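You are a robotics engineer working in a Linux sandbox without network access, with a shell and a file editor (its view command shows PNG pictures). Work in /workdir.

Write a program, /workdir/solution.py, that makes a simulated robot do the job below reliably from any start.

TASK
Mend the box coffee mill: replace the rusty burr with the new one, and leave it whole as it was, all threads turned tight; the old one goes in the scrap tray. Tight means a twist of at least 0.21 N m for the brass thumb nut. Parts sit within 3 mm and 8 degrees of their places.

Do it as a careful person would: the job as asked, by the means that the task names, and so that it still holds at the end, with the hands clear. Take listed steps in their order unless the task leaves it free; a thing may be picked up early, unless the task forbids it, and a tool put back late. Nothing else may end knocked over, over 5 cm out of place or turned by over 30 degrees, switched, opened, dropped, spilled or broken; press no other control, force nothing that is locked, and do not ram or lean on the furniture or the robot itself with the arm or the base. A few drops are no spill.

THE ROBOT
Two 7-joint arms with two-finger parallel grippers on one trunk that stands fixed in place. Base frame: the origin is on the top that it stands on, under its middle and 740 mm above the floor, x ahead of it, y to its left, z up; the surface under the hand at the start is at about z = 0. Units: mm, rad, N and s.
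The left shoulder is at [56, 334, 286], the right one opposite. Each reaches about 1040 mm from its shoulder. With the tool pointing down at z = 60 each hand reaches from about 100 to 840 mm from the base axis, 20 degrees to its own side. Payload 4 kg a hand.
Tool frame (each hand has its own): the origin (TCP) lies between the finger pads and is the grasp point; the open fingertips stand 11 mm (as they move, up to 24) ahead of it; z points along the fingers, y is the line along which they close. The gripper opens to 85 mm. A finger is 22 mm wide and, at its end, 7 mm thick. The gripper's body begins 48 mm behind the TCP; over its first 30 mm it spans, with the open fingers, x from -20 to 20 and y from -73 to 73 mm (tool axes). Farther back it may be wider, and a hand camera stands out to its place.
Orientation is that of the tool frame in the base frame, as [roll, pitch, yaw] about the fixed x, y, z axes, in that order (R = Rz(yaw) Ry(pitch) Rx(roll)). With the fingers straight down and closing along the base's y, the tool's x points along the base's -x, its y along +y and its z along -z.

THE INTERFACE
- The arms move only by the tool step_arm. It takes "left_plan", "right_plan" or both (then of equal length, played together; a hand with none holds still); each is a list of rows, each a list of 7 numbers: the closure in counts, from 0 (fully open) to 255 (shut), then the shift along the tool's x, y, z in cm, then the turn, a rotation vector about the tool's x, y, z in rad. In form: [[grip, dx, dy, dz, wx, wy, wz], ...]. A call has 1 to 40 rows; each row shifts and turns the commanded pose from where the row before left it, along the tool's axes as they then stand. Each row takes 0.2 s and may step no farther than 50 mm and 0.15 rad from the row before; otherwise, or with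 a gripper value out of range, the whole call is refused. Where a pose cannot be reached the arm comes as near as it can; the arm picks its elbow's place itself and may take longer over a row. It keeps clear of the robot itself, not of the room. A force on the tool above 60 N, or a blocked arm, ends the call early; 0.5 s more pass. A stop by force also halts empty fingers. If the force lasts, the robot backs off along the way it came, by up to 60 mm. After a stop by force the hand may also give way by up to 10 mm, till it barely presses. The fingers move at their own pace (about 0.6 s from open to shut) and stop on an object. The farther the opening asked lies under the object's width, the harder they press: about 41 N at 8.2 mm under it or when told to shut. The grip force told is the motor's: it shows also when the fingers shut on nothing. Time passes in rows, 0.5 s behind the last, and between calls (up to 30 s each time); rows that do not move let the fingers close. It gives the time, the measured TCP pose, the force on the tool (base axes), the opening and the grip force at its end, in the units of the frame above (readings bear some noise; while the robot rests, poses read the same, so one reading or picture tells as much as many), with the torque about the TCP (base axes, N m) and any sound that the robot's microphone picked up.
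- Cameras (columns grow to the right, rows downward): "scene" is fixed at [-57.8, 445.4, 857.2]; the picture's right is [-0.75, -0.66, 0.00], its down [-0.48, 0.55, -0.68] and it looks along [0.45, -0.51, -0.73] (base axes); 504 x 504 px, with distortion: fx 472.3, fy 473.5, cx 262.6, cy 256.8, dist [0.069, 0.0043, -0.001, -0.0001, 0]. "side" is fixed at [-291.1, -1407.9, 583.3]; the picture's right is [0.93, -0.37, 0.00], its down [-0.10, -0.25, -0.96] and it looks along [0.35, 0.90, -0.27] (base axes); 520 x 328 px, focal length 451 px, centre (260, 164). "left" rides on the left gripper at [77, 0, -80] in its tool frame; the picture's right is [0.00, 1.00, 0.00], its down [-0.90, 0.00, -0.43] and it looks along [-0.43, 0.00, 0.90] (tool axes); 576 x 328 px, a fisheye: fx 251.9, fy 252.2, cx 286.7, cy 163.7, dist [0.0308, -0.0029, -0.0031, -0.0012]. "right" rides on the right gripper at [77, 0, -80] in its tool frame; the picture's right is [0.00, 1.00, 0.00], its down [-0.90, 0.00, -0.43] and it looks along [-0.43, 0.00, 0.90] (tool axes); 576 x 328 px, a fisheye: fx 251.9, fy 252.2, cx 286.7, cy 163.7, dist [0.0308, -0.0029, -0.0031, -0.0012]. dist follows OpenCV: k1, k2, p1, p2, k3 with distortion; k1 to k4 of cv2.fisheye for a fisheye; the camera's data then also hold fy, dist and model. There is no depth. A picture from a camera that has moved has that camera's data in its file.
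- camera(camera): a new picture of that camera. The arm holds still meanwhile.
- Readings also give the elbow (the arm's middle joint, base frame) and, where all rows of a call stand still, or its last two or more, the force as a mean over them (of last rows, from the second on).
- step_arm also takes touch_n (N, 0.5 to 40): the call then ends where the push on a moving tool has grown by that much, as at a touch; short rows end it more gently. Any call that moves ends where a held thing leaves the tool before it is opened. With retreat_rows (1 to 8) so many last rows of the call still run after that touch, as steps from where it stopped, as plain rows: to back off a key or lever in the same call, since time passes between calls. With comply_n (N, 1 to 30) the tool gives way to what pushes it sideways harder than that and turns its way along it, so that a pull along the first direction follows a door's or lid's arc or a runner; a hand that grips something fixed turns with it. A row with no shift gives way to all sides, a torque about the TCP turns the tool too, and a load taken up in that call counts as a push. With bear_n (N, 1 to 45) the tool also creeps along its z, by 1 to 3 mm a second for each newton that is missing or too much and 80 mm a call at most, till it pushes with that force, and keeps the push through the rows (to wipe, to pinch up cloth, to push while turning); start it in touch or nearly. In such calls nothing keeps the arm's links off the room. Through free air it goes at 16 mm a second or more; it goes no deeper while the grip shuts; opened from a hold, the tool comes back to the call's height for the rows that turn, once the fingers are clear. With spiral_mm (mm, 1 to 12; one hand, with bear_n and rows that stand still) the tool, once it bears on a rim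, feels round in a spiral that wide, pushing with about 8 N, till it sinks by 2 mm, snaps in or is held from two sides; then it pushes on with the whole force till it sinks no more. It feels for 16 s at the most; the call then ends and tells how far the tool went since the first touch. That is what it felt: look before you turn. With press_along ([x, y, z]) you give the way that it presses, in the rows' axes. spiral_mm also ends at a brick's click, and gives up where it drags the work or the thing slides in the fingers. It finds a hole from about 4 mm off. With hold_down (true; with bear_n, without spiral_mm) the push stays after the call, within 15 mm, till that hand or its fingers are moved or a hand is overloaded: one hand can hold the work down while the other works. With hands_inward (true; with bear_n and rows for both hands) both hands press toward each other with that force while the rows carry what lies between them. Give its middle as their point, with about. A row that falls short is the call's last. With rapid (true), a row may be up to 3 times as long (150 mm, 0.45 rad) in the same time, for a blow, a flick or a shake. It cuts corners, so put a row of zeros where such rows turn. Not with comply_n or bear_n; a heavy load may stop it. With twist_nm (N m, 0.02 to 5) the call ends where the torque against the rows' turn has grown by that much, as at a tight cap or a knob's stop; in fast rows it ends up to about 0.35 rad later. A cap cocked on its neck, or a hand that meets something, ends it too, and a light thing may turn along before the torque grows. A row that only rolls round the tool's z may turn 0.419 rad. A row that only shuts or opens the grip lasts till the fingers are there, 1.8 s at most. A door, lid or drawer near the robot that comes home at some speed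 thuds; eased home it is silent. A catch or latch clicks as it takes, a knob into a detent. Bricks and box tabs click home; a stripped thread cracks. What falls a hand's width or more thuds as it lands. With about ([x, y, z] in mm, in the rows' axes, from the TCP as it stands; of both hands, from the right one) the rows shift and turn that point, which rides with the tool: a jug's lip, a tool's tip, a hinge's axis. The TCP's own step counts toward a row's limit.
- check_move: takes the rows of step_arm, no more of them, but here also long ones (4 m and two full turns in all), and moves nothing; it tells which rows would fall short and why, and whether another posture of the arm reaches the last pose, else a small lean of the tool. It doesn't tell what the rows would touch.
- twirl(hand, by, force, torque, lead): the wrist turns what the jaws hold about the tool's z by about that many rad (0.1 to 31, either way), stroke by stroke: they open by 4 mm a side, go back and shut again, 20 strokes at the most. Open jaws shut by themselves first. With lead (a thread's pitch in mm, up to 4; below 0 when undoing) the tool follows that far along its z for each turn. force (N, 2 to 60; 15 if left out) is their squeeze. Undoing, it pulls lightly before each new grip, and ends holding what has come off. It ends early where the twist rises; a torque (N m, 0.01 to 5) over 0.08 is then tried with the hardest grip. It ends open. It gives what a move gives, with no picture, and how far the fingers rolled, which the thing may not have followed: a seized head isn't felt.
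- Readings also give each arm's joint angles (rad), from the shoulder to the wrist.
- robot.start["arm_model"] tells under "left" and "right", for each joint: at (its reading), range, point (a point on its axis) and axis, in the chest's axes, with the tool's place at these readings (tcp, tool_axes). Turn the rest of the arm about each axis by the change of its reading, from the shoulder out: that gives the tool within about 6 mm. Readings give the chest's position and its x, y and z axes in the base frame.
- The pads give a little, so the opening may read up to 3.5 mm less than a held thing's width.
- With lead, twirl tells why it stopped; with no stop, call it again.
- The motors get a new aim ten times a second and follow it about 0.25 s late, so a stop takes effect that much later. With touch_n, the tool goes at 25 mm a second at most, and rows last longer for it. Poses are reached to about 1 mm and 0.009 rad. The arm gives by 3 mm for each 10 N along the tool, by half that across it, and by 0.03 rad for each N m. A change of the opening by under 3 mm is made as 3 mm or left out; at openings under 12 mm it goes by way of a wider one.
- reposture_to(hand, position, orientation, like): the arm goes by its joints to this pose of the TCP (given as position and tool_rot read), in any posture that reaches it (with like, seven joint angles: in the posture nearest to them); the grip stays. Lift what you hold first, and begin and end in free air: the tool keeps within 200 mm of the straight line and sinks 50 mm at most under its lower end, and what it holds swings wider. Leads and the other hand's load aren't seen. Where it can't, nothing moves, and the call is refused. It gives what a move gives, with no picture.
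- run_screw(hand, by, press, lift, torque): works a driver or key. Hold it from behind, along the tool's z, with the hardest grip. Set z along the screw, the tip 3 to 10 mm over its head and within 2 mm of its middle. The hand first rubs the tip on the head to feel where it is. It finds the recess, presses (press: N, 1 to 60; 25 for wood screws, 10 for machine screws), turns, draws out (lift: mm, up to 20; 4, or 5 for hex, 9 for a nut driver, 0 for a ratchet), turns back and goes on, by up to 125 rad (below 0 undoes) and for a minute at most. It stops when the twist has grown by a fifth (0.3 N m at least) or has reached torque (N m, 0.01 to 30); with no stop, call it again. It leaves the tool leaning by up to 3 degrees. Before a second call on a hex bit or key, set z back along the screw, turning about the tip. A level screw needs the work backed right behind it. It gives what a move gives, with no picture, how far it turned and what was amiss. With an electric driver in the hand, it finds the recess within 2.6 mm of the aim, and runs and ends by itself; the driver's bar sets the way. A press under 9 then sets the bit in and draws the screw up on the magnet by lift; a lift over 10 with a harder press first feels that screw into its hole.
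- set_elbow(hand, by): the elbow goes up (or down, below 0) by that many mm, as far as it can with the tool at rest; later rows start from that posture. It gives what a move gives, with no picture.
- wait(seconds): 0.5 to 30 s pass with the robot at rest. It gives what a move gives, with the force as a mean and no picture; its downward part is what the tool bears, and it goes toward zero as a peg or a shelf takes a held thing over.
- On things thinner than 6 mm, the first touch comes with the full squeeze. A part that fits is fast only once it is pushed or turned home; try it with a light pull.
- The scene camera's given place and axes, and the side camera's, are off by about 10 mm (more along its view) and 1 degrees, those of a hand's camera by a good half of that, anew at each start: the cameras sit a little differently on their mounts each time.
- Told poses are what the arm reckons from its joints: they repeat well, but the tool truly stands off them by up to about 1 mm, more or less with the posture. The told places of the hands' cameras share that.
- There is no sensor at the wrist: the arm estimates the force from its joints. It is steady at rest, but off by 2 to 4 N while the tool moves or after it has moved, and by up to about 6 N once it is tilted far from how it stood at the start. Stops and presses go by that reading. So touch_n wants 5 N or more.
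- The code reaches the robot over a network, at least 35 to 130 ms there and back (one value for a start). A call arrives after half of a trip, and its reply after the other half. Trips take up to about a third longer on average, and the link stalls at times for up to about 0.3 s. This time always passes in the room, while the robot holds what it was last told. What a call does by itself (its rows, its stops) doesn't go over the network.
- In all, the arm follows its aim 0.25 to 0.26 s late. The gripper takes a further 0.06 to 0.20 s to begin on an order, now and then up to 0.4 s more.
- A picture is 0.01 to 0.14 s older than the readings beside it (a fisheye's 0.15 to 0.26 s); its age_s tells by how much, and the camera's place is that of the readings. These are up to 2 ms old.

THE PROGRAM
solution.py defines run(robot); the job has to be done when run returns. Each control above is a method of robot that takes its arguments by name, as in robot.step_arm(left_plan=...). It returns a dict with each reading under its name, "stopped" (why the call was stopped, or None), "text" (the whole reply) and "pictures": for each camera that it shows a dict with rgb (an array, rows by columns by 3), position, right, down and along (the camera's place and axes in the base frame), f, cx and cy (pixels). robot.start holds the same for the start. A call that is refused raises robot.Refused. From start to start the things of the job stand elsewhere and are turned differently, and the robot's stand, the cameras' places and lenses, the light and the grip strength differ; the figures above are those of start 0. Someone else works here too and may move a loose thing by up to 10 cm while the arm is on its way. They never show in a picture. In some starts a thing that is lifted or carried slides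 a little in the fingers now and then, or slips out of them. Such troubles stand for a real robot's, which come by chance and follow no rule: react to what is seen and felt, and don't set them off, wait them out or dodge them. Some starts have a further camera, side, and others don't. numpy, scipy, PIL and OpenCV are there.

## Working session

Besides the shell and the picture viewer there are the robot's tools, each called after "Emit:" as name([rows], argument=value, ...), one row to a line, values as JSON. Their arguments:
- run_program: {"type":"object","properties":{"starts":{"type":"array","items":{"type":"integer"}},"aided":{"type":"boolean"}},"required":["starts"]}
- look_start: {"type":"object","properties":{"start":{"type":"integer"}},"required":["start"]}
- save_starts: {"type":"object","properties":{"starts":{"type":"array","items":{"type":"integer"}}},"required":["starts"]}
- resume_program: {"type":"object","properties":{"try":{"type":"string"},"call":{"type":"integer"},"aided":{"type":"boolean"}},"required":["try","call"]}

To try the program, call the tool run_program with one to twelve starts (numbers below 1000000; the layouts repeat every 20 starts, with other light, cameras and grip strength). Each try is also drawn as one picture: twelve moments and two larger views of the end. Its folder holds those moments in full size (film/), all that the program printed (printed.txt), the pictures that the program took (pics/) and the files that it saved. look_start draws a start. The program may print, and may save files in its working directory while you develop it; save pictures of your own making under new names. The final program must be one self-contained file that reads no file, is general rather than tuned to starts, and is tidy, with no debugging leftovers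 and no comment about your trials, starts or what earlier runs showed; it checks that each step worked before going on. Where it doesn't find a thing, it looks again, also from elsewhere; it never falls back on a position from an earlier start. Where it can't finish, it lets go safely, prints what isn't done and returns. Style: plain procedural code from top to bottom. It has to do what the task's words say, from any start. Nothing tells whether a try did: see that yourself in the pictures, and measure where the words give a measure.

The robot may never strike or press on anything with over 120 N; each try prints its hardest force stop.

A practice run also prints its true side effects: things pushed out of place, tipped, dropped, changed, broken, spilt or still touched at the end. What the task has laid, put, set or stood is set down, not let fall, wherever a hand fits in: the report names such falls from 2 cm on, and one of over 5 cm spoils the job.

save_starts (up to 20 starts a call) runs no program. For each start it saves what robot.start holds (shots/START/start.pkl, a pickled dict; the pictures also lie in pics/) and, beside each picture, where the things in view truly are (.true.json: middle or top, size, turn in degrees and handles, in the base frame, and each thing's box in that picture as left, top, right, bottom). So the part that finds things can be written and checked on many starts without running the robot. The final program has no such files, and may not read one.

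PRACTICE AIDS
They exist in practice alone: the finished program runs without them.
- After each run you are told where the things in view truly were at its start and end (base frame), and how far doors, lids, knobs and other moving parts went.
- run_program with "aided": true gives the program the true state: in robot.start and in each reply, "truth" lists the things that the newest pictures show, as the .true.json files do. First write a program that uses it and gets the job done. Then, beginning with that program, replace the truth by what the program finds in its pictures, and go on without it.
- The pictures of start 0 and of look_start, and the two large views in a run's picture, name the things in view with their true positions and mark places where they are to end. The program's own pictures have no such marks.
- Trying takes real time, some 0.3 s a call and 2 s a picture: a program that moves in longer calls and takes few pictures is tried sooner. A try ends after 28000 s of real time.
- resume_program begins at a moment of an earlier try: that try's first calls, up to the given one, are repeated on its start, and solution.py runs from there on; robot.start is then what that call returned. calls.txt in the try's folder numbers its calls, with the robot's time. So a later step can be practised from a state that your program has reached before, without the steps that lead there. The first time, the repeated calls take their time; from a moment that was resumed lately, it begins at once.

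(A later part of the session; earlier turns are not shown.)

Emit:
run_program(starts=[160,161,162,163,165,168,169,173,176,177,178,179], aided=true)

```text
start 160: the program ran to its end; ended at 1213 s after 459 calls; force stops 0; side effects: mill crank was dropped, not set down; mill burr was dropped, not set down; picture: runs/031_start160/film.png
truly, at the start (base frame, mm): new burr middle [254.0, -111.0, 20.0], turned -8.0 degrees; grinding ring middle [315.0, 130.0, 79.0], turned -90.0 degrees; brass hopper middle [315.0, 130.0, 110.0], turned -90.0 degrees; spacer sleeve middle [315.0, 130.0, 118.0], turned -90.0 degrees; crank handle middle [315.0, 116.0, 149.0], turned -90.0 degrees; brass thumb nut middle [315.0, 130.0, 157.0], turned -90.0 degrees; scrap tray inside top [355.0, -200.0, 12.0], turned -90.0 degrees; scrap tray middle [355.0, -200.0, 20.0], turned -90.0 degrees; box coffee mill leaflet middle [606.0, 127.0, 133.0], turned -89.0 degrees; box mill body middle [315.0, 130.0, 84.0], turned -90.0 degrees; box mill drawer middle [308.0, 130.0, 31.0], slid to 0.0 (shut 0.0, open 60.0); green board middle [335.0, 130.0, 4.0], turned -90.0 degrees; blue napkin middle [334.0, -421.0, 25.0], its own corners [[350.0, -389.0, 1.0], [444.0, -429.0, 1.0], [366.0, -370.0, 36.0], [214.0, -402.0, 30.0]], 18% lying open
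truly, at the end (base frame, mm): new burr middle [314.0, 132.0, 78.0], turned 5.0 degrees; grinding ring middle [315.0, 132.0, 79.0], turned -90.0 degrees; brass hopper middle [314.0, 131.0, 110.0], turned -91.0 degrees; spacer sleeve middle [314.0, 132.0, 118.0], turned -122.0 degrees; crank handle middle [314.0, 118.0, 148.0], turned -91.0 degrees; brass thumb nut middle [314.0, 131.0, 156.0], turned 29.0 degrees; rusty burr middle [353.0, -201.0, 24.0], turned -83.0 degrees; scrap tray inside top [355.0, -200.0, 12.0], turned -90.0 degrees; scrap tray middle [355.0, -200.0, 20.0], turned -90.0 degrees; blue napkin middle [334.0, -421.0, 25.0], its own corners [[350.0, -389.0, 1.0], [444.0, -429.0, 1.0], [366.0, -370.0, 36.0], [214.0, -402.0, 30.0]], 18% lying open; box mill body middle [314.0, 131.0, 84.0], turned -91.0 degrees; box mill drawer middle [307.0, 131.0, 31.0], slid to 0.0 (shut 0.0, open 60.0); green board middle [335.0, 130.0, 4.0], turned -90.0 degrees
truly, parts that move: box mill drawer slides from 0 (shut) to 60 (open) mm: 0 at the start, 0 to 0 on the way, 0 at the end
[3|-1] TODO [('out', 'crank'), ('in', 'crank'), ('in', 'new burr')]
[187|10] FELL crank out r 96 [140.9 -64.9  23. ] tilt 0
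[442|31] FELL new burr in r 47 [ 29.9 -95.7  23. ] tilt 118
[826|71] FELL crank in r 89 [ 59.7 -96.7  20. ] tilt 104
The mill is mended and the old burr lies in the scrap tray.
[1213|93] end real 3128

start 161: the program ran to its end; ended at 807 s after 358 calls; force stops 0; side effects: none; picture: runs/031_start161/film.png
truly, at the start (base frame, mm): new burr middle [208.0, -63.0, 20.0], turned 28.0 degrees; grinding ring middle [265.0, 180.0, 79.0], turned -90.0 degrees; brass hopper middle [265.0, 180.0, 110.0], turned -90.0 degrees; spacer sleeve middle [265.0, 180.0, 118.0], turned -90.0 degrees; crank handle middle [265.0, 166.0, 149.0], turned -90.0 degrees; brass thumb nut middle [265.0, 180.0, 157.0], turned -90.0 degrees; rusty burr middle [265.0, 180.0, 78.0], turned -90.0 degrees; scrap tray inside top [305.0, -150.0, 12.0], turned -90.0 degrees; scrap tray middle [305.0, -150.0, 20.0], turned -90.0 degrees; box mill body middle [265.0, 180.0, 84.0], turned -90.0 degrees; box mill drawer middle [258.0, 180.0, 31.0], slid to 0.0 (shut 0.0, open 60.0); box coffee mill leaflet middle [559.0, 199.0, 133.0], turned -90.0 degrees; green board middle [285.0, 180.0, 4.0], turned -90.0 degrees
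truly, at the end (base frame, mm): new burr middle [266.0, 180.0, 78.0], turned 17.0 degrees; grinding ring middle [266.0, 181.0, 79.0], turned -88.0 degrees; brass hopper middle [266.0, 180.0, 110.0], turned -90.0 degrees; spacer sleeve middle [266.0, 180.0, 118.0], turned -89.0 degrees; crank handle middle [266.0, 167.0, 148.0], turned -90.0 degrees; brass thumb nut middle [266.0, 180.0, 156.0], turned 8.0 degrees; rusty burr middle [304.0, -151.0, 24.0], turned -78.0 degrees; scrap tray inside top [305.0, -150.0, 12.0], turned -90.0 degrees; scrap tray middle [305.0, -150.0, 20.0], turned -90.0 degrees; blue napkin middle [284.0, -371.0, 25.0], its own corners [[300.0, -339.0, 1.0], [394.0, -379.0, 1.0], [316.0, -320.0, 36.0], [164.0, -352.0, 30.0]], 18% lying open; box mill body middle [266.0, 180.0, 84.0], turned -89.0 degrees; box mill drawer middle [259.0, 180.0, 31.0], slid to 0.0 (shut 0.0, open 60.0); green board middle [285.0, 180.0, 4.0], turned -90.0 degrees
truly, parts that move: box mill drawer slides from 0 (shut) to 60 (open) mm: 0 at the start, 0 to 0 on the way, 0 at the end
[2|-1] TODO [('off', 'crank'), ('in', 'nut'), ('in', 'crank')]
[186|10] FELL crank off r 85 [  0.8 -14.9 161. ] tilt 8
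[438|40] FELL crank in r 126 [  60.7 -138.7   23. ] tilt 0
[604|56] FELL nut in r 103 [123.6  34.1  17. ] tilt 0
The mill is mended and the old burr lies in the scrap tray.
[807|66] end real 2121

start 162: the program ran to its end; ended at 865 s after 359 calls; force stops 0; side effects: none; picture: runs/031_start162/film.png
truly, at the start (base frame, mm): new burr middle [269.0, 14.0, 20.0], turned 86.0 degrees; grinding ring middle [315.0, 130.0, 79.0], turned -90.0 degrees; brass hopper middle [315.0, 130.0, 110.0], turned -90.0 degrees; spacer sleeve middle [315.0, 130.0, 118.0], turned -90.0 degrees; crank handle middle [315.0, 116.0, 149.0], turned -90.0 degrees; brass thumb nut middle [315.0, 130.0, 157.0], turned -90.0 degrees; rusty burr middle [315.0, 130.0, 78.0], turned -90.0 degrees; scrap tray inside top [273.0, -176.0, 12.0], turned -171.0 degrees; box coffee mill leaflet middle [610.0, 118.0, 133.0], turned -90.0 degrees; box mill body middle [315.0, 130.0, 84.0], turned -90.0 degrees; scrap tray middle [273.0, -176.0, 20.0], turned -171.0 degrees; box mill drawer middle [308.0, 130.0, 31.0], slid to 0.0 (shut 0.0, open 60.0); green board middle [335.0, 130.0, 4.0], turned -90.0 degrees
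truly, at the end (base frame, mm): new burr middle [315.0, 130.0, 78.0], turned 86.0 degrees; grinding ring middle [315.0, 131.0, 79.0], turned -110.0 degrees; brass hopper middle [316.0, 130.0, 110.0], turned 30.0 degrees; spacer sleeve middle [315.0, 130.0, 118.0], turned -151.0 degrees; crank handle middle [315.0, 116.0, 148.0], turned -90.0 degrees; brass thumb nut middle [315.0, 130.0, 156.0], turned 22.0 degrees; rusty burr middle [273.0, -179.0, 24.0], turned -90.0 degrees; scrap tray inside top [273.0, -176.0, 12.0], turned -171.0 degrees; scrap tray middle [273.0, -176.0, 20.0], turned -171.0 degrees; blue napkin middle [334.0, -421.0, 25.0], its own corners [[350.0, -389.0, 1.0], [444.0, -429.0, 1.0], [366.0, -370.0, 36.0], [214.0, -402.0, 30.0]], 18% lying open; box mill body middle [315.0, 130.0, 84.0], turned -90.0 degrees; box mill drawer middle [308.0, 130.0, 31.0], slid to 0.0 (shut 0.0, open 60.0); green board middle [335.0, 130.0, 4.0], turned -90.0 degrees
truly, parts that move: box mill drawer slides from 0 (shut) to 60 (open) mm: 0 at the start, 0 to 0 on the way, 0 at the end
[2|-1] TODO [('in', 'nut'), ('in', 'crank'), ('out', 'sleeve')]
[256|15] FELL sleeve out r 112 [156.  -17.3  24. ] tilt 180
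[561|49] FELL crank in r 106 [  39.7 -149.3   23. ] tilt 0
[663|60] FELL nut in r 80 [121.8  24.7  17. ] tilt 0
The mill is mended and the old burr lies in the scrap tray.
[865|70] end real 2467

start 163: the program ran to its end; ended at 953 s after 379 calls; force stops 0; side effects: none; picture: runs/031_start163/film.png
truly, at the start (base frame, mm): new burr middle [204.0, 53.0, 20.0], turned -123.0 degrees; grinding ring middle [265.0, 180.0, 79.0], turned -90.0 degrees; brass hopper middle [265.0, 180.0, 110.0], turned -90.0 degrees; spacer sleeve middle [265.0, 180.0, 118.0], turned -90.0 degrees; crank handle middle [265.0, 166.0, 149.0], turned -90.0 degrees; brass thumb nut middle [265.0, 180.0, 157.0], turned -90.0 degrees; rusty burr middle [265.0, 180.0, 78.0], turned -90.0 degrees; scrap tray inside top [227.0, -93.0, 12.0], turned 70.0 degrees; box coffee mill leaflet middle [554.0, 159.0, 133.0], turned -91.0 degrees; box mill body middle [265.0, 180.0, 84.0], turned -90.0 degrees; box mill drawer middle [258.0, 180.0, 31.0], slid to 0.0 (shut 0.0, open 60.0); scrap tray middle [227.0, -93.0, 20.0], turned 70.0 degrees; green board middle [285.0, 180.0, 4.0], turned -90.0 degrees
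truly, at the end (base frame, mm): new burr middle [265.0, 180.0, 78.0], turned -178.0 degrees; grinding ring middle [265.0, 180.0, 79.0], turned -89.0 degrees; brass hopper middle [265.0, 180.0, 110.0], turned -84.0 degrees; spacer sleeve middle [361.0, 261.0, 24.0], turned -84.0 degrees; crank handle middle [323.0, 39.0, 23.0], turned -119.0 degrees; brass thumb nut middle [340.0, -58.0, 22.0], turned -155.0 degrees; rusty burr middle [227.0, -94.0, 24.0], turned -90.0 degrees; scrap tray inside top [227.0, -93.0, 12.0], turned 70.0 degrees; scrap tray middle [227.0, -93.0, 20.0], turned 70.0 degrees; box mill body middle [265.0, 179.0, 84.0], turned -89.0 degrees; box mill drawer middle [258.0, 179.0, 31.0], slid to 0.0 (shut 0.0, open 60.0); box coffee mill leaflet middle [554.0, 159.0, 133.0], turned -91.0 degrees; green board middle [285.0, 180.0, 4.0], turned -90.0 degrees; blue napkin middle [284.0, -371.0, 25.0], its own corners [[300.0, -339.0, 1.0], [394.0, -379.0, 1.0], [316.0, -320.0, 36.0], [164.0, -352.0, 30.0]], 18% lying open
truly, parts that move: box mill drawer slides from 0 (shut) to 60 (open) mm: 0 at the start, 0 to 0 on the way, 0 at the end
[3|-1] TODO [('in', 'nut'), ('off', 'crank'), ('in', 'new burr')]
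[177|10] FELL crank off r 12 [ -0.2 -13.5 148. ] tilt 4
[317|24] FELL new burr in r 44 [ -2.9 -73.5  26. ] tilt 24
[568|55] FELL nut in r 11 [ 17.7   6.1 113. ] tilt 93
Not done, from tightening the nut on: something is in the way wherever the nut is put down
[952|89] end real 2230

start 165: the program ran to its end; ended at 1281 s after 488 calls; force stops 0; side effects: mill burr was dropped, not set down; mill nut was dropped, not set down; mill burr old was dropped, not set down; picture: runs/031_start165/film.png
truly, at the start (base frame, mm): new burr middle [255.0, -85.0, 20.0], turned -90.0 degrees; grinding ring middle [315.0, 130.0, 79.0], turned -90.0 degrees; brass hopper middle [315.0, 130.0, 110.0], turned -90.0 degrees; spacer sleeve middle [315.0, 130.0, 118.0], turned -90.0 degrees; crank handle middle [315.0, 116.0, 149.0], turned -90.0 degrees; brass thumb nut middle [315.0, 130.0, 157.0], turned -90.0 degrees; rusty burr middle [315.0, 130.0, 78.0], turned -90.0 degrees; scrap tray inside top [355.0, -200.0, 12.0], turned -90.0 degrees; box coffee mill leaflet middle [600.0, 130.0, 133.0], turned -90.0 degrees; scrap tray middle [355.0, -200.0, 20.0], turned -90.0 degrees; box mill body middle [315.0, 130.0, 84.0], turned -90.0 degrees; box mill drawer middle [308.0, 130.0, 31.0], slid to 0.0 (shut 0.0, open 60.0); green board middle [335.0, 130.0, 4.0], turned -90.0 degrees; blue napkin middle [334.0, -421.0, 25.0], its own corners [[350.0, -389.0, 1.0], [444.0, -429.0, 1.0], [366.0, -370.0, 36.0], [214.0, -402.0, 30.0]], 18% lying open; coffee bean jar lid middle [920.0, 200.0, 256.0], turned 180.0 degrees; instant coffee jar lid middle [920.0, 320.0, 256.0], turned 180.0 degrees
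truly, at the end (base frame, mm): new burr middle [314.0, 130.0, 78.0], turned 65.0 degrees; grinding ring middle [316.0, 130.0, 79.0], turned -85.0 degrees; brass hopper middle [315.0, 130.0, 110.0], turned -90.0 degrees; spacer sleeve middle [315.0, 130.0, 118.0], turned -90.0 degrees; crank handle middle [315.0, 116.0, 148.0], turned -90.0 degrees; brass thumb nut middle [315.0, 130.0, 156.0], turned -161.0 degrees; rusty burr middle [352.0, -200.0, 24.0], turned -109.0 degrees; scrap tray inside top [355.0, -200.0, 12.0], turned -90.0 degrees; scrap tray middle [355.0, -200.0, 20.0], turned -90.0 degrees; blue napkin middle [334.0, -421.0, 25.0], its own corners [[350.0, -389.0, 1.0], [444.0, -429.0, 1.0], [366.0, -370.0, 36.0], [214.0, -402.0, 30.0]], 18% lying open; box mill body middle [315.0, 130.0, 84.0], turned -90.0 degrees; box mill drawer middle [308.0, 130.0, 31.0], slid to 0.0 (shut 0.0, open 60.0); green board middle [335.0, 130.0, 4.0], turned -90.0 degrees
truly, parts that move: box mill drawer slides from 0 (shut) to 60 (open) mm: 0 at the start, 0 to 0 on the way, 0 at the end
[3|-1] TODO [('in', 'new burr'), ('out', 'nut'), ('out', 'old burr')]
[158|8] FELL nut out r 65 [80.1 11.2 22. ] tilt 90
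[479|34] FELL old burr out r 69 [  -0.4 -111.    20. ] tilt 0
[556|44] FELL new burr in r 44 [  13.2 -134.8   23. ] tilt 118
The mill is mended and the old burr lies in the scrap tray.
[1281|106] end real 3009

start 168: the program ran to its end; ended at 1593 s after 529 calls; force stops 0; side effects: none; picture: runs/031_start168/film.png
truly, at the start (base frame, mm): new burr middle [253.0, 19.0, 20.0], turned -29.0 degrees; grinding ring middle [315.0, 130.0, 79.0], turned -90.0 degrees; brass hopper middle [315.0, 130.0, 110.0], turned -90.0 degrees; spacer sleeve middle [315.0, 130.0, 118.0], turned -90.0 degrees; crank handle middle [315.0, 116.0, 149.0], turned -90.0 degrees; brass thumb nut middle [315.0, 130.0, 157.0], turned -90.0 degrees; scrap tray inside top [317.0, -91.0, 12.0], turned 28.0 degrees; scrap tray middle [317.0, -91.0, 20.0], turned 28.0 degrees; box mill body middle [315.0, 130.0, 84.0], turned -90.0 degrees; box mill drawer middle [308.0, 130.0, 31.0], slid to 0.0 (shut 0.0, open 60.0); box coffee mill leaflet middle [600.0, 130.0, 133.0], turned -90.0 degrees; green board middle [335.0, 130.0, 4.0], turned -90.0 degrees
truly, at the end (base frame, mm): new burr middle [316.0, 130.0, 78.0], turned -40.0 degrees; grinding ring middle [316.0, 130.0, 79.0], turned -91.0 degrees; brass hopper middle [316.0, 130.0, 110.0], turned 30.0 degrees; spacer sleeve middle [316.0, 130.0, 118.0], turned 80.0 degrees; crank handle middle [316.0, 117.0, 148.0], turned -90.0 degrees; brass thumb nut middle [316.0, 130.0, 156.0], turned 100.0 degrees; rusty burr middle [318.0, -89.0, 24.0], turned -82.0 degrees; scrap tray inside top [317.0, -91.0, 12.0], turned 28.0 degrees; scrap tray middle [317.0, -91.0, 20.0], turned 28.0 degrees; box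 mill body middle [316.0, 130.0, 84.0], turned -90.0 degrees; box mill drawer middle [309.0, 130.0, 31.0], slid to 0.0 (shut 0.0, open 60.0); green board middle [335.0, 130.0, 4.0], turned -90.0 degrees; blue napkin middle [334.0, -421.0, 25.0], its own corners [[350.0, -389.0, 1.0], [444.0, -429.0, 1.0], [366.0, -370.0, 36.0], [214.0, -402.0, 30.0]], 18% lying open; box coffee mill leaflet middle [600.0, 130.0, 133.0], turned -90.0 degrees
truly, parts that move: box mill drawer slides from 0 (shut) to 60 (open) mm: 0 at the start, 0 to 0 on the way, 0 at the end
[4|-1] TODO [('out', 'nut'), ('out', 'crank'), ('out', 'sleeve')]
[163|8] FELL nut out r 97 [71.9 15.6 23. ] tilt 31
[271|17] FELL crank out r 73 [  1.4 -15.6 164. ] tilt 17
[730|49] FELL sleeve out r 44 [-12.4  18.4 113. ] tilt 29
The mill is mended and the old burr lies in the scrap tray.
[1593|127] end real 4126

start 169: the program ran to its end; ended at 731 s after 347 calls; force stops 0; side effects: none; picture: runs/031_start169/film.png
truly, at the start (base frame, mm): new burr middle [191.0, 29.0, 20.0], turned -14.0 degrees; grinding ring middle [265.0, 180.0, 79.0], turned -90.0 degrees; brass hopper middle [265.0, 180.0, 110.0], turned -90.0 degrees; spacer sleeve middle [265.0, 180.0, 118.0], turned -90.0 degrees; crank handle middle [265.0, 166.0, 149.0], turned -90.0 degrees; brass thumb nut middle [265.0, 180.0, 157.0], turned -90.0 degrees; rusty burr middle [265.0, 180.0, 78.0], turned -90.0 degrees; scrap tray inside top [305.0, -150.0, 12.0], turned -90.0 degrees; scrap tray middle [305.0, -150.0, 20.0], turned -90.0 degrees; box coffee mill leaflet middle [557.0, 175.0, 133.0], turned -88.0 degrees; box mill body middle [265.0, 180.0, 84.0], turned -90.0 degrees; box mill drawer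 middle [258.0, 180.0, 31.0], slid to 0.0 (shut 0.0, open 60.0); green board middle [285.0, 180.0, 4.0], turned -90.0 degrees; instant coffee jar lid middle [870.0, 370.0, 256.0], turned 180.0 degrees; instant coffee jar middle [870.0, 370.0, 190.0], turned 180.0 degrees; coffee bean jar lid middle [870.0, 250.0, 256.0], turned 180.0 degrees
truly, at the end (base frame, mm): new burr middle [264.0, 180.0, 78.0], turned -41.0 degrees; grinding ring middle [265.0, 180.0, 79.0], turned -89.0 degrees; brass hopper middle [265.0, 180.0, 110.0], turned -90.0 degrees; spacer sleeve middle [265.0, 180.0, 118.0], turned -91.0 degrees; crank handle middle [264.0, 167.0, 148.0], turned -91.0 degrees; brass thumb nut middle [265.0, 180.0, 156.0], turned 80.0 degrees; rusty burr middle [303.0, -151.0, 24.0], turned -80.0 degrees; scrap tray inside top [305.0, -150.0, 12.0], turned -90.0 degrees; scrap tray middle [305.0, -150.0, 20.0], turned -90.0 degrees; blue napkin middle [284.0, -371.0, 25.0], its own corners [[300.0, -339.0, 1.0], [394.0, -379.0, 1.0], [316.0, -320.0, 36.0], [164.0, -352.0, 30.0]], 18% lying open; box mill body middle [265.0, 180.0, 84.0], turned -90.0 degrees; box mill drawer middle [258.0, 180.0, 31.0], slid to 0.0 (shut 0.0, open 60.0); green board middle [285.0, 180.0, 4.0], turned -90.0 degrees
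truly, parts that move: box mill drawer slides from 0 (shut) to 60 (open) mm: 0 at the start, 0 to 0 on the way, 0 at the end
[2|-1] TODO [('off', 'crank'), ('in', 'new burr'), ('in', 'nut')]
[185|10] FELL crank off r 79 [  0.4 -13.1 149. ] tilt 1
[332|24] FELL new burr in r 93 [ -22.5 -103.3   20. ] tilt 0
[526|51] FELL nut in r 73 [108.8  35.6  17. ] tilt 0
The mill is mended and the old burr lies in the scrap tray.
[731|61] end real 1853

start 173: the program ran to its end; ended at 1024 s after 400 calls; force stops 0; side effects: none; picture: runs/031_start173/film.png
truly, at the start (base frame, mm): new burr middle [195.0, -47.0, 20.0], turned -174.0 degrees; grinding ring middle [265.0, 130.0, 79.0], turned -90.0 degrees; brass hopper middle [265.0, 130.0, 110.0], turned -90.0 degrees; spacer sleeve middle [265.0, 130.0, 118.0], turned -90.0 degrees; crank handle middle [265.0, 116.0, 149.0], turned -90.0 degrees; brass thumb nut middle [265.0, 130.0, 157.0], turned -90.0 degrees; rusty burr middle [265.0, 130.0, 78.0], turned -90.0 degrees; scrap tray inside top [305.0, -200.0, 12.0], turned -90.0 degrees; box coffee mill leaflet middle [550.0, 130.0, 133.0], turned -90.0 degrees; box mill body middle [265.0, 130.0, 84.0], turned -90.0 degrees; scrap tray middle [305.0, -200.0, 20.0], turned -90.0 degrees; box mill drawer middle [258.0, 130.0, 31.0], slid to 0.0 (shut 0.0, open 60.0); green board middle [285.0, 130.0, 4.0], turned -90.0 degrees
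truly, at the end (base frame, mm): new burr middle [263.0, 130.0, 78.0], turned 173.0 degrees; grinding ring middle [264.0, 131.0, 79.0], turned -88.0 degrees; brass hopper middle [263.0, 130.0, 110.0], turned -89.0 degrees; spacer sleeve middle [263.0, 130.0, 118.0], turned 19.0 degrees; crank handle middle [263.0, 116.0, 148.0], turned -89.0 degrees; brass thumb nut middle [263.0, 130.0, 156.0], turned 26.0 degrees; rusty burr middle [303.0, -204.0, 24.0], turned -80.0 degrees; scrap tray inside top [304.0, -204.0, 12.0], turned -93.0 degrees; scrap tray middle [304.0, -204.0, 20.0], turned -93.0 degrees; blue napkin middle [284.0, -421.0, 25.0], its own corners [[300.0, -389.0, 1.0], [394.0, -429.0, 1.0], [316.0, -370.0, 36.0], [164.0, -402.0, 30.0]], 18% lying open; box mill body middle [263.0, 130.0, 84.0], turned -89.0 degrees; box mill drawer middle [256.0, 129.0, 31.0], slid to 0.0 (shut 0.0, open 60.0); green board middle [285.0, 130.0, 4.0], turned -90.0 degrees
truly, parts that move: box mill drawer slides from 0 (shut) to 60 (open) mm: 0 at the start, 0 to 0 on the way, 0 at the end
[5|-1] TODO [('in', 'new burr'), ('in', 'crank'), ('out', 'sleeve')]
[207|12] FELL sleeve out r 81 [158.6  -5.   18. ] tilt 90
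[406|29] FELL new burr in r 75 [  2.4 -90.6  20. ] tilt 0
[593|52] FELL crank in r 53 [  68.7 -105.5   18. ] tilt 173
The mill is mended and the old burr lies in the scrap tray.
[1024|78] end real 2898

start 176: the program ran to its end; ended at 887 s after 372 calls; force stops 0; side effects: mill burr old was dropped, not set down; mill crank was dropped, not set down; picture: runs/031_start176/film.png
truly, at the start (base frame, mm): new burr middle [215.0, 103.0, 20.0], turned 62.0 degrees; grinding ring middle [265.0, 230.0, 79.0], turned -90.0 degrees; brass hopper middle [265.0, 230.0, 110.0], turned -90.0 degrees; spacer sleeve middle [265.0, 230.0, 118.0], turned -90.0 degrees; crank handle middle [265.0, 216.0, 149.0], turned -90.0 degrees; brass thumb nut middle [265.0, 230.0, 157.0], turned -90.0 degrees; rusty burr middle [265.0, 230.0, 78.0], turned -90.0 degrees; scrap tray inside top [305.0, -100.0, 12.0], turned -90.0 degrees; box mill body middle [265.0, 230.0, 84.0], turned -90.0 degrees; box coffee mill leaflet middle [558.0, 231.0, 133.0], turned -88.0 degrees; scrap tray middle [305.0, -100.0, 20.0], turned -90.0 degrees; box mill drawer middle [258.0, 230.0, 31.0], slid to 0.0 (shut 0.0, open 60.0); green board middle [285.0, 230.0, 4.0], turned -90.0 degrees
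truly, at the end (base frame, mm): new burr middle [264.0, 231.0, 78.0], turned 1.0 degrees; grinding ring middle [264.0, 230.0, 79.0], turned -61.0 degrees; brass hopper middle [265.0, 231.0, 110.0], turned -91.0 degrees; spacer sleeve middle [264.0, 231.0, 118.0], turned -91.0 degrees; crank handle middle [265.0, 217.0, 148.0], turned -90.0 degrees; brass thumb nut middle [265.0, 231.0, 156.0], turned 64.0 degrees; rusty burr middle [303.0, -98.0, 24.0], turned 47.0 degrees; scrap tray inside top [305.0, -100.0, 12.0], turned -90.0 degrees; scrap tray middle [305.0, -100.0, 20.0], turned -90.0 degrees; blue napkin middle [284.0, -321.0, 25.0], its own corners [[300.0, -289.0, 1.0], [394.0, -329.0, 1.0], [316.0, -270.0, 36.0], [164.0, -302.0, 30.0]], 18% lying open; box mill body middle [265.0, 231.0, 84.0], turned -90.0 degrees; box mill drawer middle [258.0, 231.0, 31.0], slid to 0.0 (shut 0.0, open 60.0); green board middle [285.0, 230.0, 4.0], turned -90.0 degrees
truly, parts that move: box mill drawer slides from 0 (shut) to 60 (open) mm: 0 at the start, 0 to 0 on the way, 0 at the end
[1|-1] TODO [('in', 'crank'), ('in', 'crank'), ('out', 'old burr')]
[285|18] FELL old burr out r 84 [  8.1 -95.4  20. ] tilt 180
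[562|47] FELL crank in r 122 [  46.8 -142.9   23. ] tilt 0
[639|54] FELL crank in r 100 [  46.3 -139.7   23. ] tilt 0
The mill is mended and the old burr lies in the scrap tray.
[887|68] end real 2549

start 177: the program ran to its end; ended at 728 s after 355 calls; force stops 0; side effects: none; picture: runs/031_start177/film.png
truly, at the start (base frame, mm): new burr middle [265.0, -178.0, 20.0], turned 34.0 degrees; grinding ring middle [315.0, 80.0, 79.0], turned -90.0 degrees; brass hopper middle [315.0, 80.0, 110.0], turned -90.0 degrees; spacer sleeve middle [315.0, 80.0, 118.0], turned -90.0 degrees; crank handle middle [315.0, 66.0, 149.0], turned -90.0 degrees; brass thumb nut middle [315.0, 80.0, 157.0], turned -90.0 degrees; scrap tray inside top [355.0, -250.0, 12.0], turned -90.0 degrees; box coffee mill leaflet middle [612.0, 115.0, 133.0], turned -90.0 degrees; box mill body middle [315.0, 80.0, 84.0], turned -90.0 degrees; box mill drawer middle [308.0, 80.0, 31.0], slid to 0.0 (shut 0.0, open 60.0); green board middle [335.0, 80.0, 4.0], turned -90.0 degrees; scrap tray middle [355.0, -250.0, 20.0], turned -90.0 degrees; blue napkin middle [334.0, -471.0, 25.0], its own corners [[350.0, -439.0, 1.0], [444.0, -479.0, 1.0], [366.0, -420.0, 36.0], [214.0, -452.0, 30.0]], 18% lying open
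truly, at the end (base frame, mm): new burr middle [316.0, 81.0, 78.0], turned -17.0 degrees; grinding ring middle [317.0, 82.0, 79.0], turned -109.0 degrees; brass hopper middle [316.0, 80.0, 110.0], turned -90.0 degrees; spacer sleeve middle [316.0, 80.0, 118.0], turned -90.0 degrees; crank handle middle [316.0, 67.0, 148.0], turned -90.0 degrees; brass thumb nut middle [316.0, 80.0, 156.0], turned -19.0 degrees; rusty burr middle [355.0, -250.0, 24.0], turned -77.0 degrees; scrap tray inside top [355.0, -250.0, 12.0], turned -90.0 degrees; scrap tray middle [355.0, -250.0, 20.0], turned -90.0 degrees; blue napkin middle [334.0, -471.0, 25.0], its own corners [[350.0, -439.0, 1.0], [444.0, -479.0, 1.0], [366.0, -420.0, 36.0], [214.0, -452.0, 30.0]], 18% lying open; box mill body middle [316.0, 80.0, 84.0], turned -89.0 degrees; box mill drawer middle [309.0, 80.0, 31.0], slid to 0.0 (shut 0.0, open 60.0); green board middle [335.0, 80.0, 4.0], turned -90.0 degrees
truly, parts that move: box mill drawer slides from 0 (shut) to 60 (open) mm: 0 at the start, 0 to 0 on the way, 0 at the end
[4|-1] TODO [('out', 'nut'), ('in', 'nut'), ('off', 'old burr')]
[155|8] FELL nut out r 22 [  0.9  -0.9 164. ] tilt 0
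[299|20] FELL old burr off r 124 [ 0.8 -0.7 78. ] tilt 0
[544|56] FELL nut in r 80 [119.5  28.7  17. ] tilt 0
The mill is mended and the old burr lies in the scrap tray.
[728|66] end real 1853

start 178: the program ran to its end; ended at 920 s after 372 calls; force stops 0; side effects: none; picture: runs/031_start178/film.png
truly, at the start (base frame, mm): new burr middle [243.0, -157.0, 20.0], turned 136.0 degrees; grinding ring middle [315.0, 130.0, 79.0], turned -90.0 degrees; brass hopper middle [315.0, 130.0, 110.0], turned -90.0 degrees; spacer sleeve middle [315.0, 130.0, 118.0], turned -90.0 degrees; crank handle middle [315.0, 116.0, 149.0], turned -90.0 degrees; brass thumb nut middle [315.0, 130.0, 157.0], turned -90.0 degrees; rusty burr middle [315.0, 130.0, 78.0], turned -90.0 degrees; scrap tray inside top [355.0, -200.0, 12.0], turned -90.0 degrees; scrap tray middle [355.0, -200.0, 20.0], turned -90.0 degrees; box mill body middle [315.0, 130.0, 84.0], turned -90.0 degrees; box coffee mill leaflet middle [608.0, 146.0, 133.0], turned -91.0 degrees; box mill drawer middle [308.0, 130.0, 31.0], slid to 0.0 (shut 0.0, open 60.0); green board middle [335.0, 130.0, 4.0], turned -90.0 degrees; blue napkin middle [334.0, -421.0, 25.0], its own corners [[350.0, -389.0, 1.0], [444.0, -429.0, 1.0], [366.0, -370.0, 36.0], [214.0, -402.0, 30.0]], 18% lying open
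truly, at the end (base frame, mm): new burr middle [314.0, 130.0, 78.0], turned 115.0 degrees; grinding ring middle [314.0, 129.0, 79.0], turned -88.0 degrees; brass hopper middle [315.0, 130.0, 110.0], turned 31.0 degrees; spacer sleeve middle [315.0, 129.0, 118.0], turned -89.0 degrees; crank handle middle [315.0, 116.0, 148.0], turned -90.0 degrees; brass thumb nut middle [315.0, 129.0, 156.0], turned 56.0 degrees; rusty burr middle [354.0, -199.0, 24.0], turned -79.0 degrees; scrap tray inside top [355.0, -200.0, 12.0], turned -90.0 degrees; scrap tray middle [355.0, -200.0, 20.0], turned -90.0 degrees; blue napkin middle [334.0, -421.0, 25.0], its own corners [[350.0, -389.0, 1.0], [444.0, -429.0, 1.0], [366.0, -370.0, 36.0], [214.0, -402.0, 30.0]], 18% lying open; box mill body middle [315.0, 129.0, 84.0], turned -89.0 degrees; box mill drawer middle [308.0, 129.0, 31.0], slid to 0.0 (shut 0.0, open 60.0); green board middle [335.0, 130.0, 4.0], turned -90.0 degrees
truly, parts that move: box mill drawer slides from 0 (shut) to 60 (open) mm: 0 at the start, 0 to 0 on the way, 0 at the end
[4|-1] TODO [('out', 'crank'), ('in', 'hopper'), ('out', 'nut')]
[164|8] FELL nut out r 34 [ 25.8   1.6 136. ] tilt 49
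[278|18] FELL crank out r 72 [  31.7 -170.    28. ] tilt 90
[590|45] FELL hopper in r 8 [ 128.2 -180.7   26. ] tilt 0
The mill is mended and the old burr lies in the scrap tray.
[920|69] end real 2524

start 179: the program ran to its end; ended at 643 s after 331 calls; force stops 0; side effects: none; picture: runs/031_start179/film.png
truly, at the start (base frame, mm): new burr middle [237.0, -236.0, 20.0], turned 17.0 degrees; grinding ring middle [315.0, 30.0, 79.0], turned -90.0 degrees; brass hopper middle [315.0, 30.0, 110.0], turned -90.0 degrees; spacer sleeve middle [315.0, 30.0, 118.0], turned -90.0 degrees; crank handle middle [315.0, 16.0, 149.0], turned -90.0 degrees; brass thumb nut middle [315.0, 30.0, 157.0], turned -90.0 degrees; rusty burr middle [315.0, 30.0, 78.0], turned -90.0 degrees; scrap tray inside top [355.0, -300.0, 12.0], turned -90.0 degrees; scrap tray middle [355.0, -300.0, 20.0], turned -90.0 degrees; box coffee mill leaflet middle [609.0, 65.0, 133.0], turned -88.0 degrees; box mill body middle [315.0, 30.0, 84.0], turned -90.0 degrees; box mill drawer middle [308.0, 30.0, 31.0], slid to 0.0 (shut 0.0, open 60.0); blue napkin middle [334.0, -521.0, 25.0], its own corners [[350.0, -489.0, 1.0], [444.0, -529.0, 1.0], [366.0, -470.0, 36.0], [214.0, -502.0, 30.0]], 18% lying open; green board middle [335.0, 30.0, 4.0], turned -90.0 degrees
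truly, at the end (base frame, mm): new burr middle [316.0, 30.0, 78.0], turned 16.0 degrees; grinding ring middle [317.0, 29.0, 79.0], turned -109.0 degrees; brass hopper middle [317.0, 30.0, 110.0], turned -85.0 degrees; spacer sleeve middle [317.0, 30.0, 118.0], turned -89.0 degrees; crank handle middle [317.0, 16.0, 148.0], turned -89.0 degrees; brass thumb nut middle [316.0, 29.0, 156.0], turned -32.0 degrees; rusty burr middle [355.0, -300.0, 24.0], turned -75.0 degrees; scrap tray inside top [355.0, -300.0, 12.0], turned -90.0 degrees; scrap tray middle [355.0, -300.0, 20.0], turned -90.0 degrees; blue napkin middle [334.0, -521.0, 25.0], its own corners [[350.0, -489.0, 1.0], [444.0, -529.0, 1.0], [366.0, -470.0, 36.0], [214.0, -502.0, 30.0]], 18% lying open; box mill body middle [316.0, 29.0, 84.0], turned -89.0 degrees; box mill drawer middle [309.0, 29.0, 31.0], slid to 0.0 (shut 0.0, open 60.0); green board middle [335.0, 30.0, 4.0], turned -90.0 degrees
truly, parts that move: box mill drawer slides from 0 (shut) to 60 (open) mm: 0 at the start, 0 to 0 on the way, 0 at the end
[5|-1] TODO [('out', 'nut'), ('off', 'crank'), ('off', 'crank')]
[154|8] FELL nut out r 7 [  0.8  -1.3 164. ] tilt 0
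[204|12] FELL crank off r 119 [  0.3 -14.3 148. ] tilt 4
[224|14] FELL crank off r 109 [  0.3 -14.4 149. ] tilt 1
The mill is mended and the old burr lies in the scrap tray.
[643|51] end real 1686
```

```bash
cd /workdir; sed -n '/FELL nut/,$p' runs/031_start163/trace.txt | grep -v -E "look_round|> put_down|> approach|< approach|spot_tray|> hunt|> pick_up|< set_aside|check_mill  True" | sed 's/np.float64//g; s/np.int64//g; s/array//g; s/  */ /g' | cut -c1-190 | grep -v travel | tail -60
```

```text
[617|63] recognise old burr True 0.73 err [-0. -0.6 0. ] tilt 0/0 h 0/-90
[617|63] fit_anyhow nut [165.2 -77.6 25. ] 13.7 0.36 [ 214.7 -101. 54.7] tilt 127 h 167 true [[283.0, 184.0, 113.0], 93]
[643|66] fit_anyhow nut [420.1 -84.5 25. ] 6.7 0.31 [468.1 -44. 10.8] tilt 94 h 84 true [[283.0, 184.0, 113.0], 93]
[670|69] fit_anyhow nut [265.3 178.4 103. ] 40.23 0.64 [283.7 183.4 113.4] tilt 89 h -164 true [[283.0, 184.0, 113.0], 93]
[670|69] > rescue nut
[670|69] choose_grip nut 1.0 None
[670|69] < rescue nut False
[670|69] choose_grip nut 1.0 (([273.7, 179.8, 121.7]), 20, -30, 27, 41)
[670|69] in_the_way nut crank
[699|70] check_on_shaft crank True 0.75 err [ 0.1 -1.9 1. ] tilt 0/1 h -89/-89
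[706|70] descend True [-0.2 -0.3 -0.8] [1.5, 0.0, 0.3]
[707|70] seize crank True 22.1 41.5 [1.5, 0.0, 0.7] yaw -89
[709|70] > set_aside crank
[709|70] > touch_down 
[709|70] free_spot [329.6 49.8 34.9] -119.15
[716|70] lower 0.28 [-0.7, -0.9, 0.2] xy [-0.6 -0.5]
[718|71] recognise crank True 0.79 err [ 0.4 -1.2 0. ] tilt 0/0 h -119/-119
[726|72] check_on_shaft nut False 
[729|73] strangers [[343.0, -68.0]]
[743|76] fit_anyhow nut [343.1 -68.3 25. ] -18.5 0.13 [291.6 -14.6 48.7] tilt 38 h 109 true [[283.0, 184.0, 113.0], 93]
[773|79] fit_anyhow nut [265.3 178.1 103. ] 60.0 0.74 [281.9 183.1 115.3] tilt 82 h -163 true [[283.0, 184.0, 113.0], 93]
[773|79] > rescue nut
[773|79] choose_grip nut 1.0 None
[773|79] < rescue nut False
[773|79] choose_grip nut 1.0 (([274.3, 180.3, 126.1]), 20, -15, 27, 41)
[773|79] in_the_way nut sleeve
[794|80] check_on_shaft sleeve True 0.69 err [ 0.5 -1.9 0. ] tilt 0/0 h 4/-87
[799|80] descend True [0.2 0.2 0.2] [0.3, 0.8, 0.0]
[801|80] seize sleeve True 19.1 37.7 [0.2, 0.3, -0.3] yaw -160
[805|80] > set_aside sleeve
[805|80] > touch_down 
[805|80] free_spot [359.8 260.9 46.5] -160.0
[811|80] lower -0.24 [-1.0, 0.4, 0.4] xy [-0. 0.3]
[813|81] recognise sleeve True 0.94 err [-0.2 -0.4 0. ] tilt 0/0 h 3/-84
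[818|82] check_on_shaft nut False 
[821|83] strangers [[342.0, -70.0]]
[835|86] fit_anyhow nut [341.8 -70.2 25. ] -19.23 0.15 [289.8 -15. 49.3] tilt 38 h 113 true [[282.0, 188.0, 114.0], 89]
[864|89] fit_anyhow nut [264.9 178.3 103. ] 45.31 0.6 [280.7 189.3 118.2] tilt 14 h -159 true [[282.0, 188.0, 114.0], 89]
[864|89] > rescue nut
[864|89] choose_grip nut 1.0 (([265.5, 180.5, 130.6]), -150, 30, 27, 33)
[892|89] descend True [-0.1 -0.3 0.4] [-1.0, 0.3, -0.4]
[893|89] seize nut True 28.1 48.1 [-2.5, -0.3, 2.0] yaw -150
[896|89] > stand_up nut
[896|89] > touch_down 
[896|89] free_spot [378.2 13.4 35.5] -150.0
[903|89] lower 10.89 [0.2, -0.3, 0.6] xy [-0.1 -0. ]
[905|89] free_spot [346.4 -24.8 35.5] -180.0
[910|89] lower 10.89 [-1.5, -1.5, 0.2] xy [ 0.1 -0.4]
[912|89] free_spot [376.4 -69.8 35.5] -180.0
[917|89] lower 11.02 [-1.6, 0.0, -0.2] xy [-0.3 0.4]
[918|89] free_spot [241.4 35.2 35.5] -180.0
[924|89] lower 11.04 [-2.4, -1.0, -0.9] xy [ 0.9 -0.1]
[926|89] free_spot [203.4 16.8 35.5] -240.0
[933|89] lower 10.57 [-0.2, 0.9, -2.1] xy [ 0. -0.3]
[935|89] > touch_down 
[935|89] free_spot [203.3 31.9 35.4] -240.01
[940|89] lower 10.06 [-0.9, 0.8, -2.4] xy [-0.3 -0. ]
[941|89] free_spot [338.3 -43.1 35.4] -240.01
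[947|89] lower 8.53 [-0.4, -0.7, -1.4] xy [-0. -0.1]
[952|89] end real 2230
```

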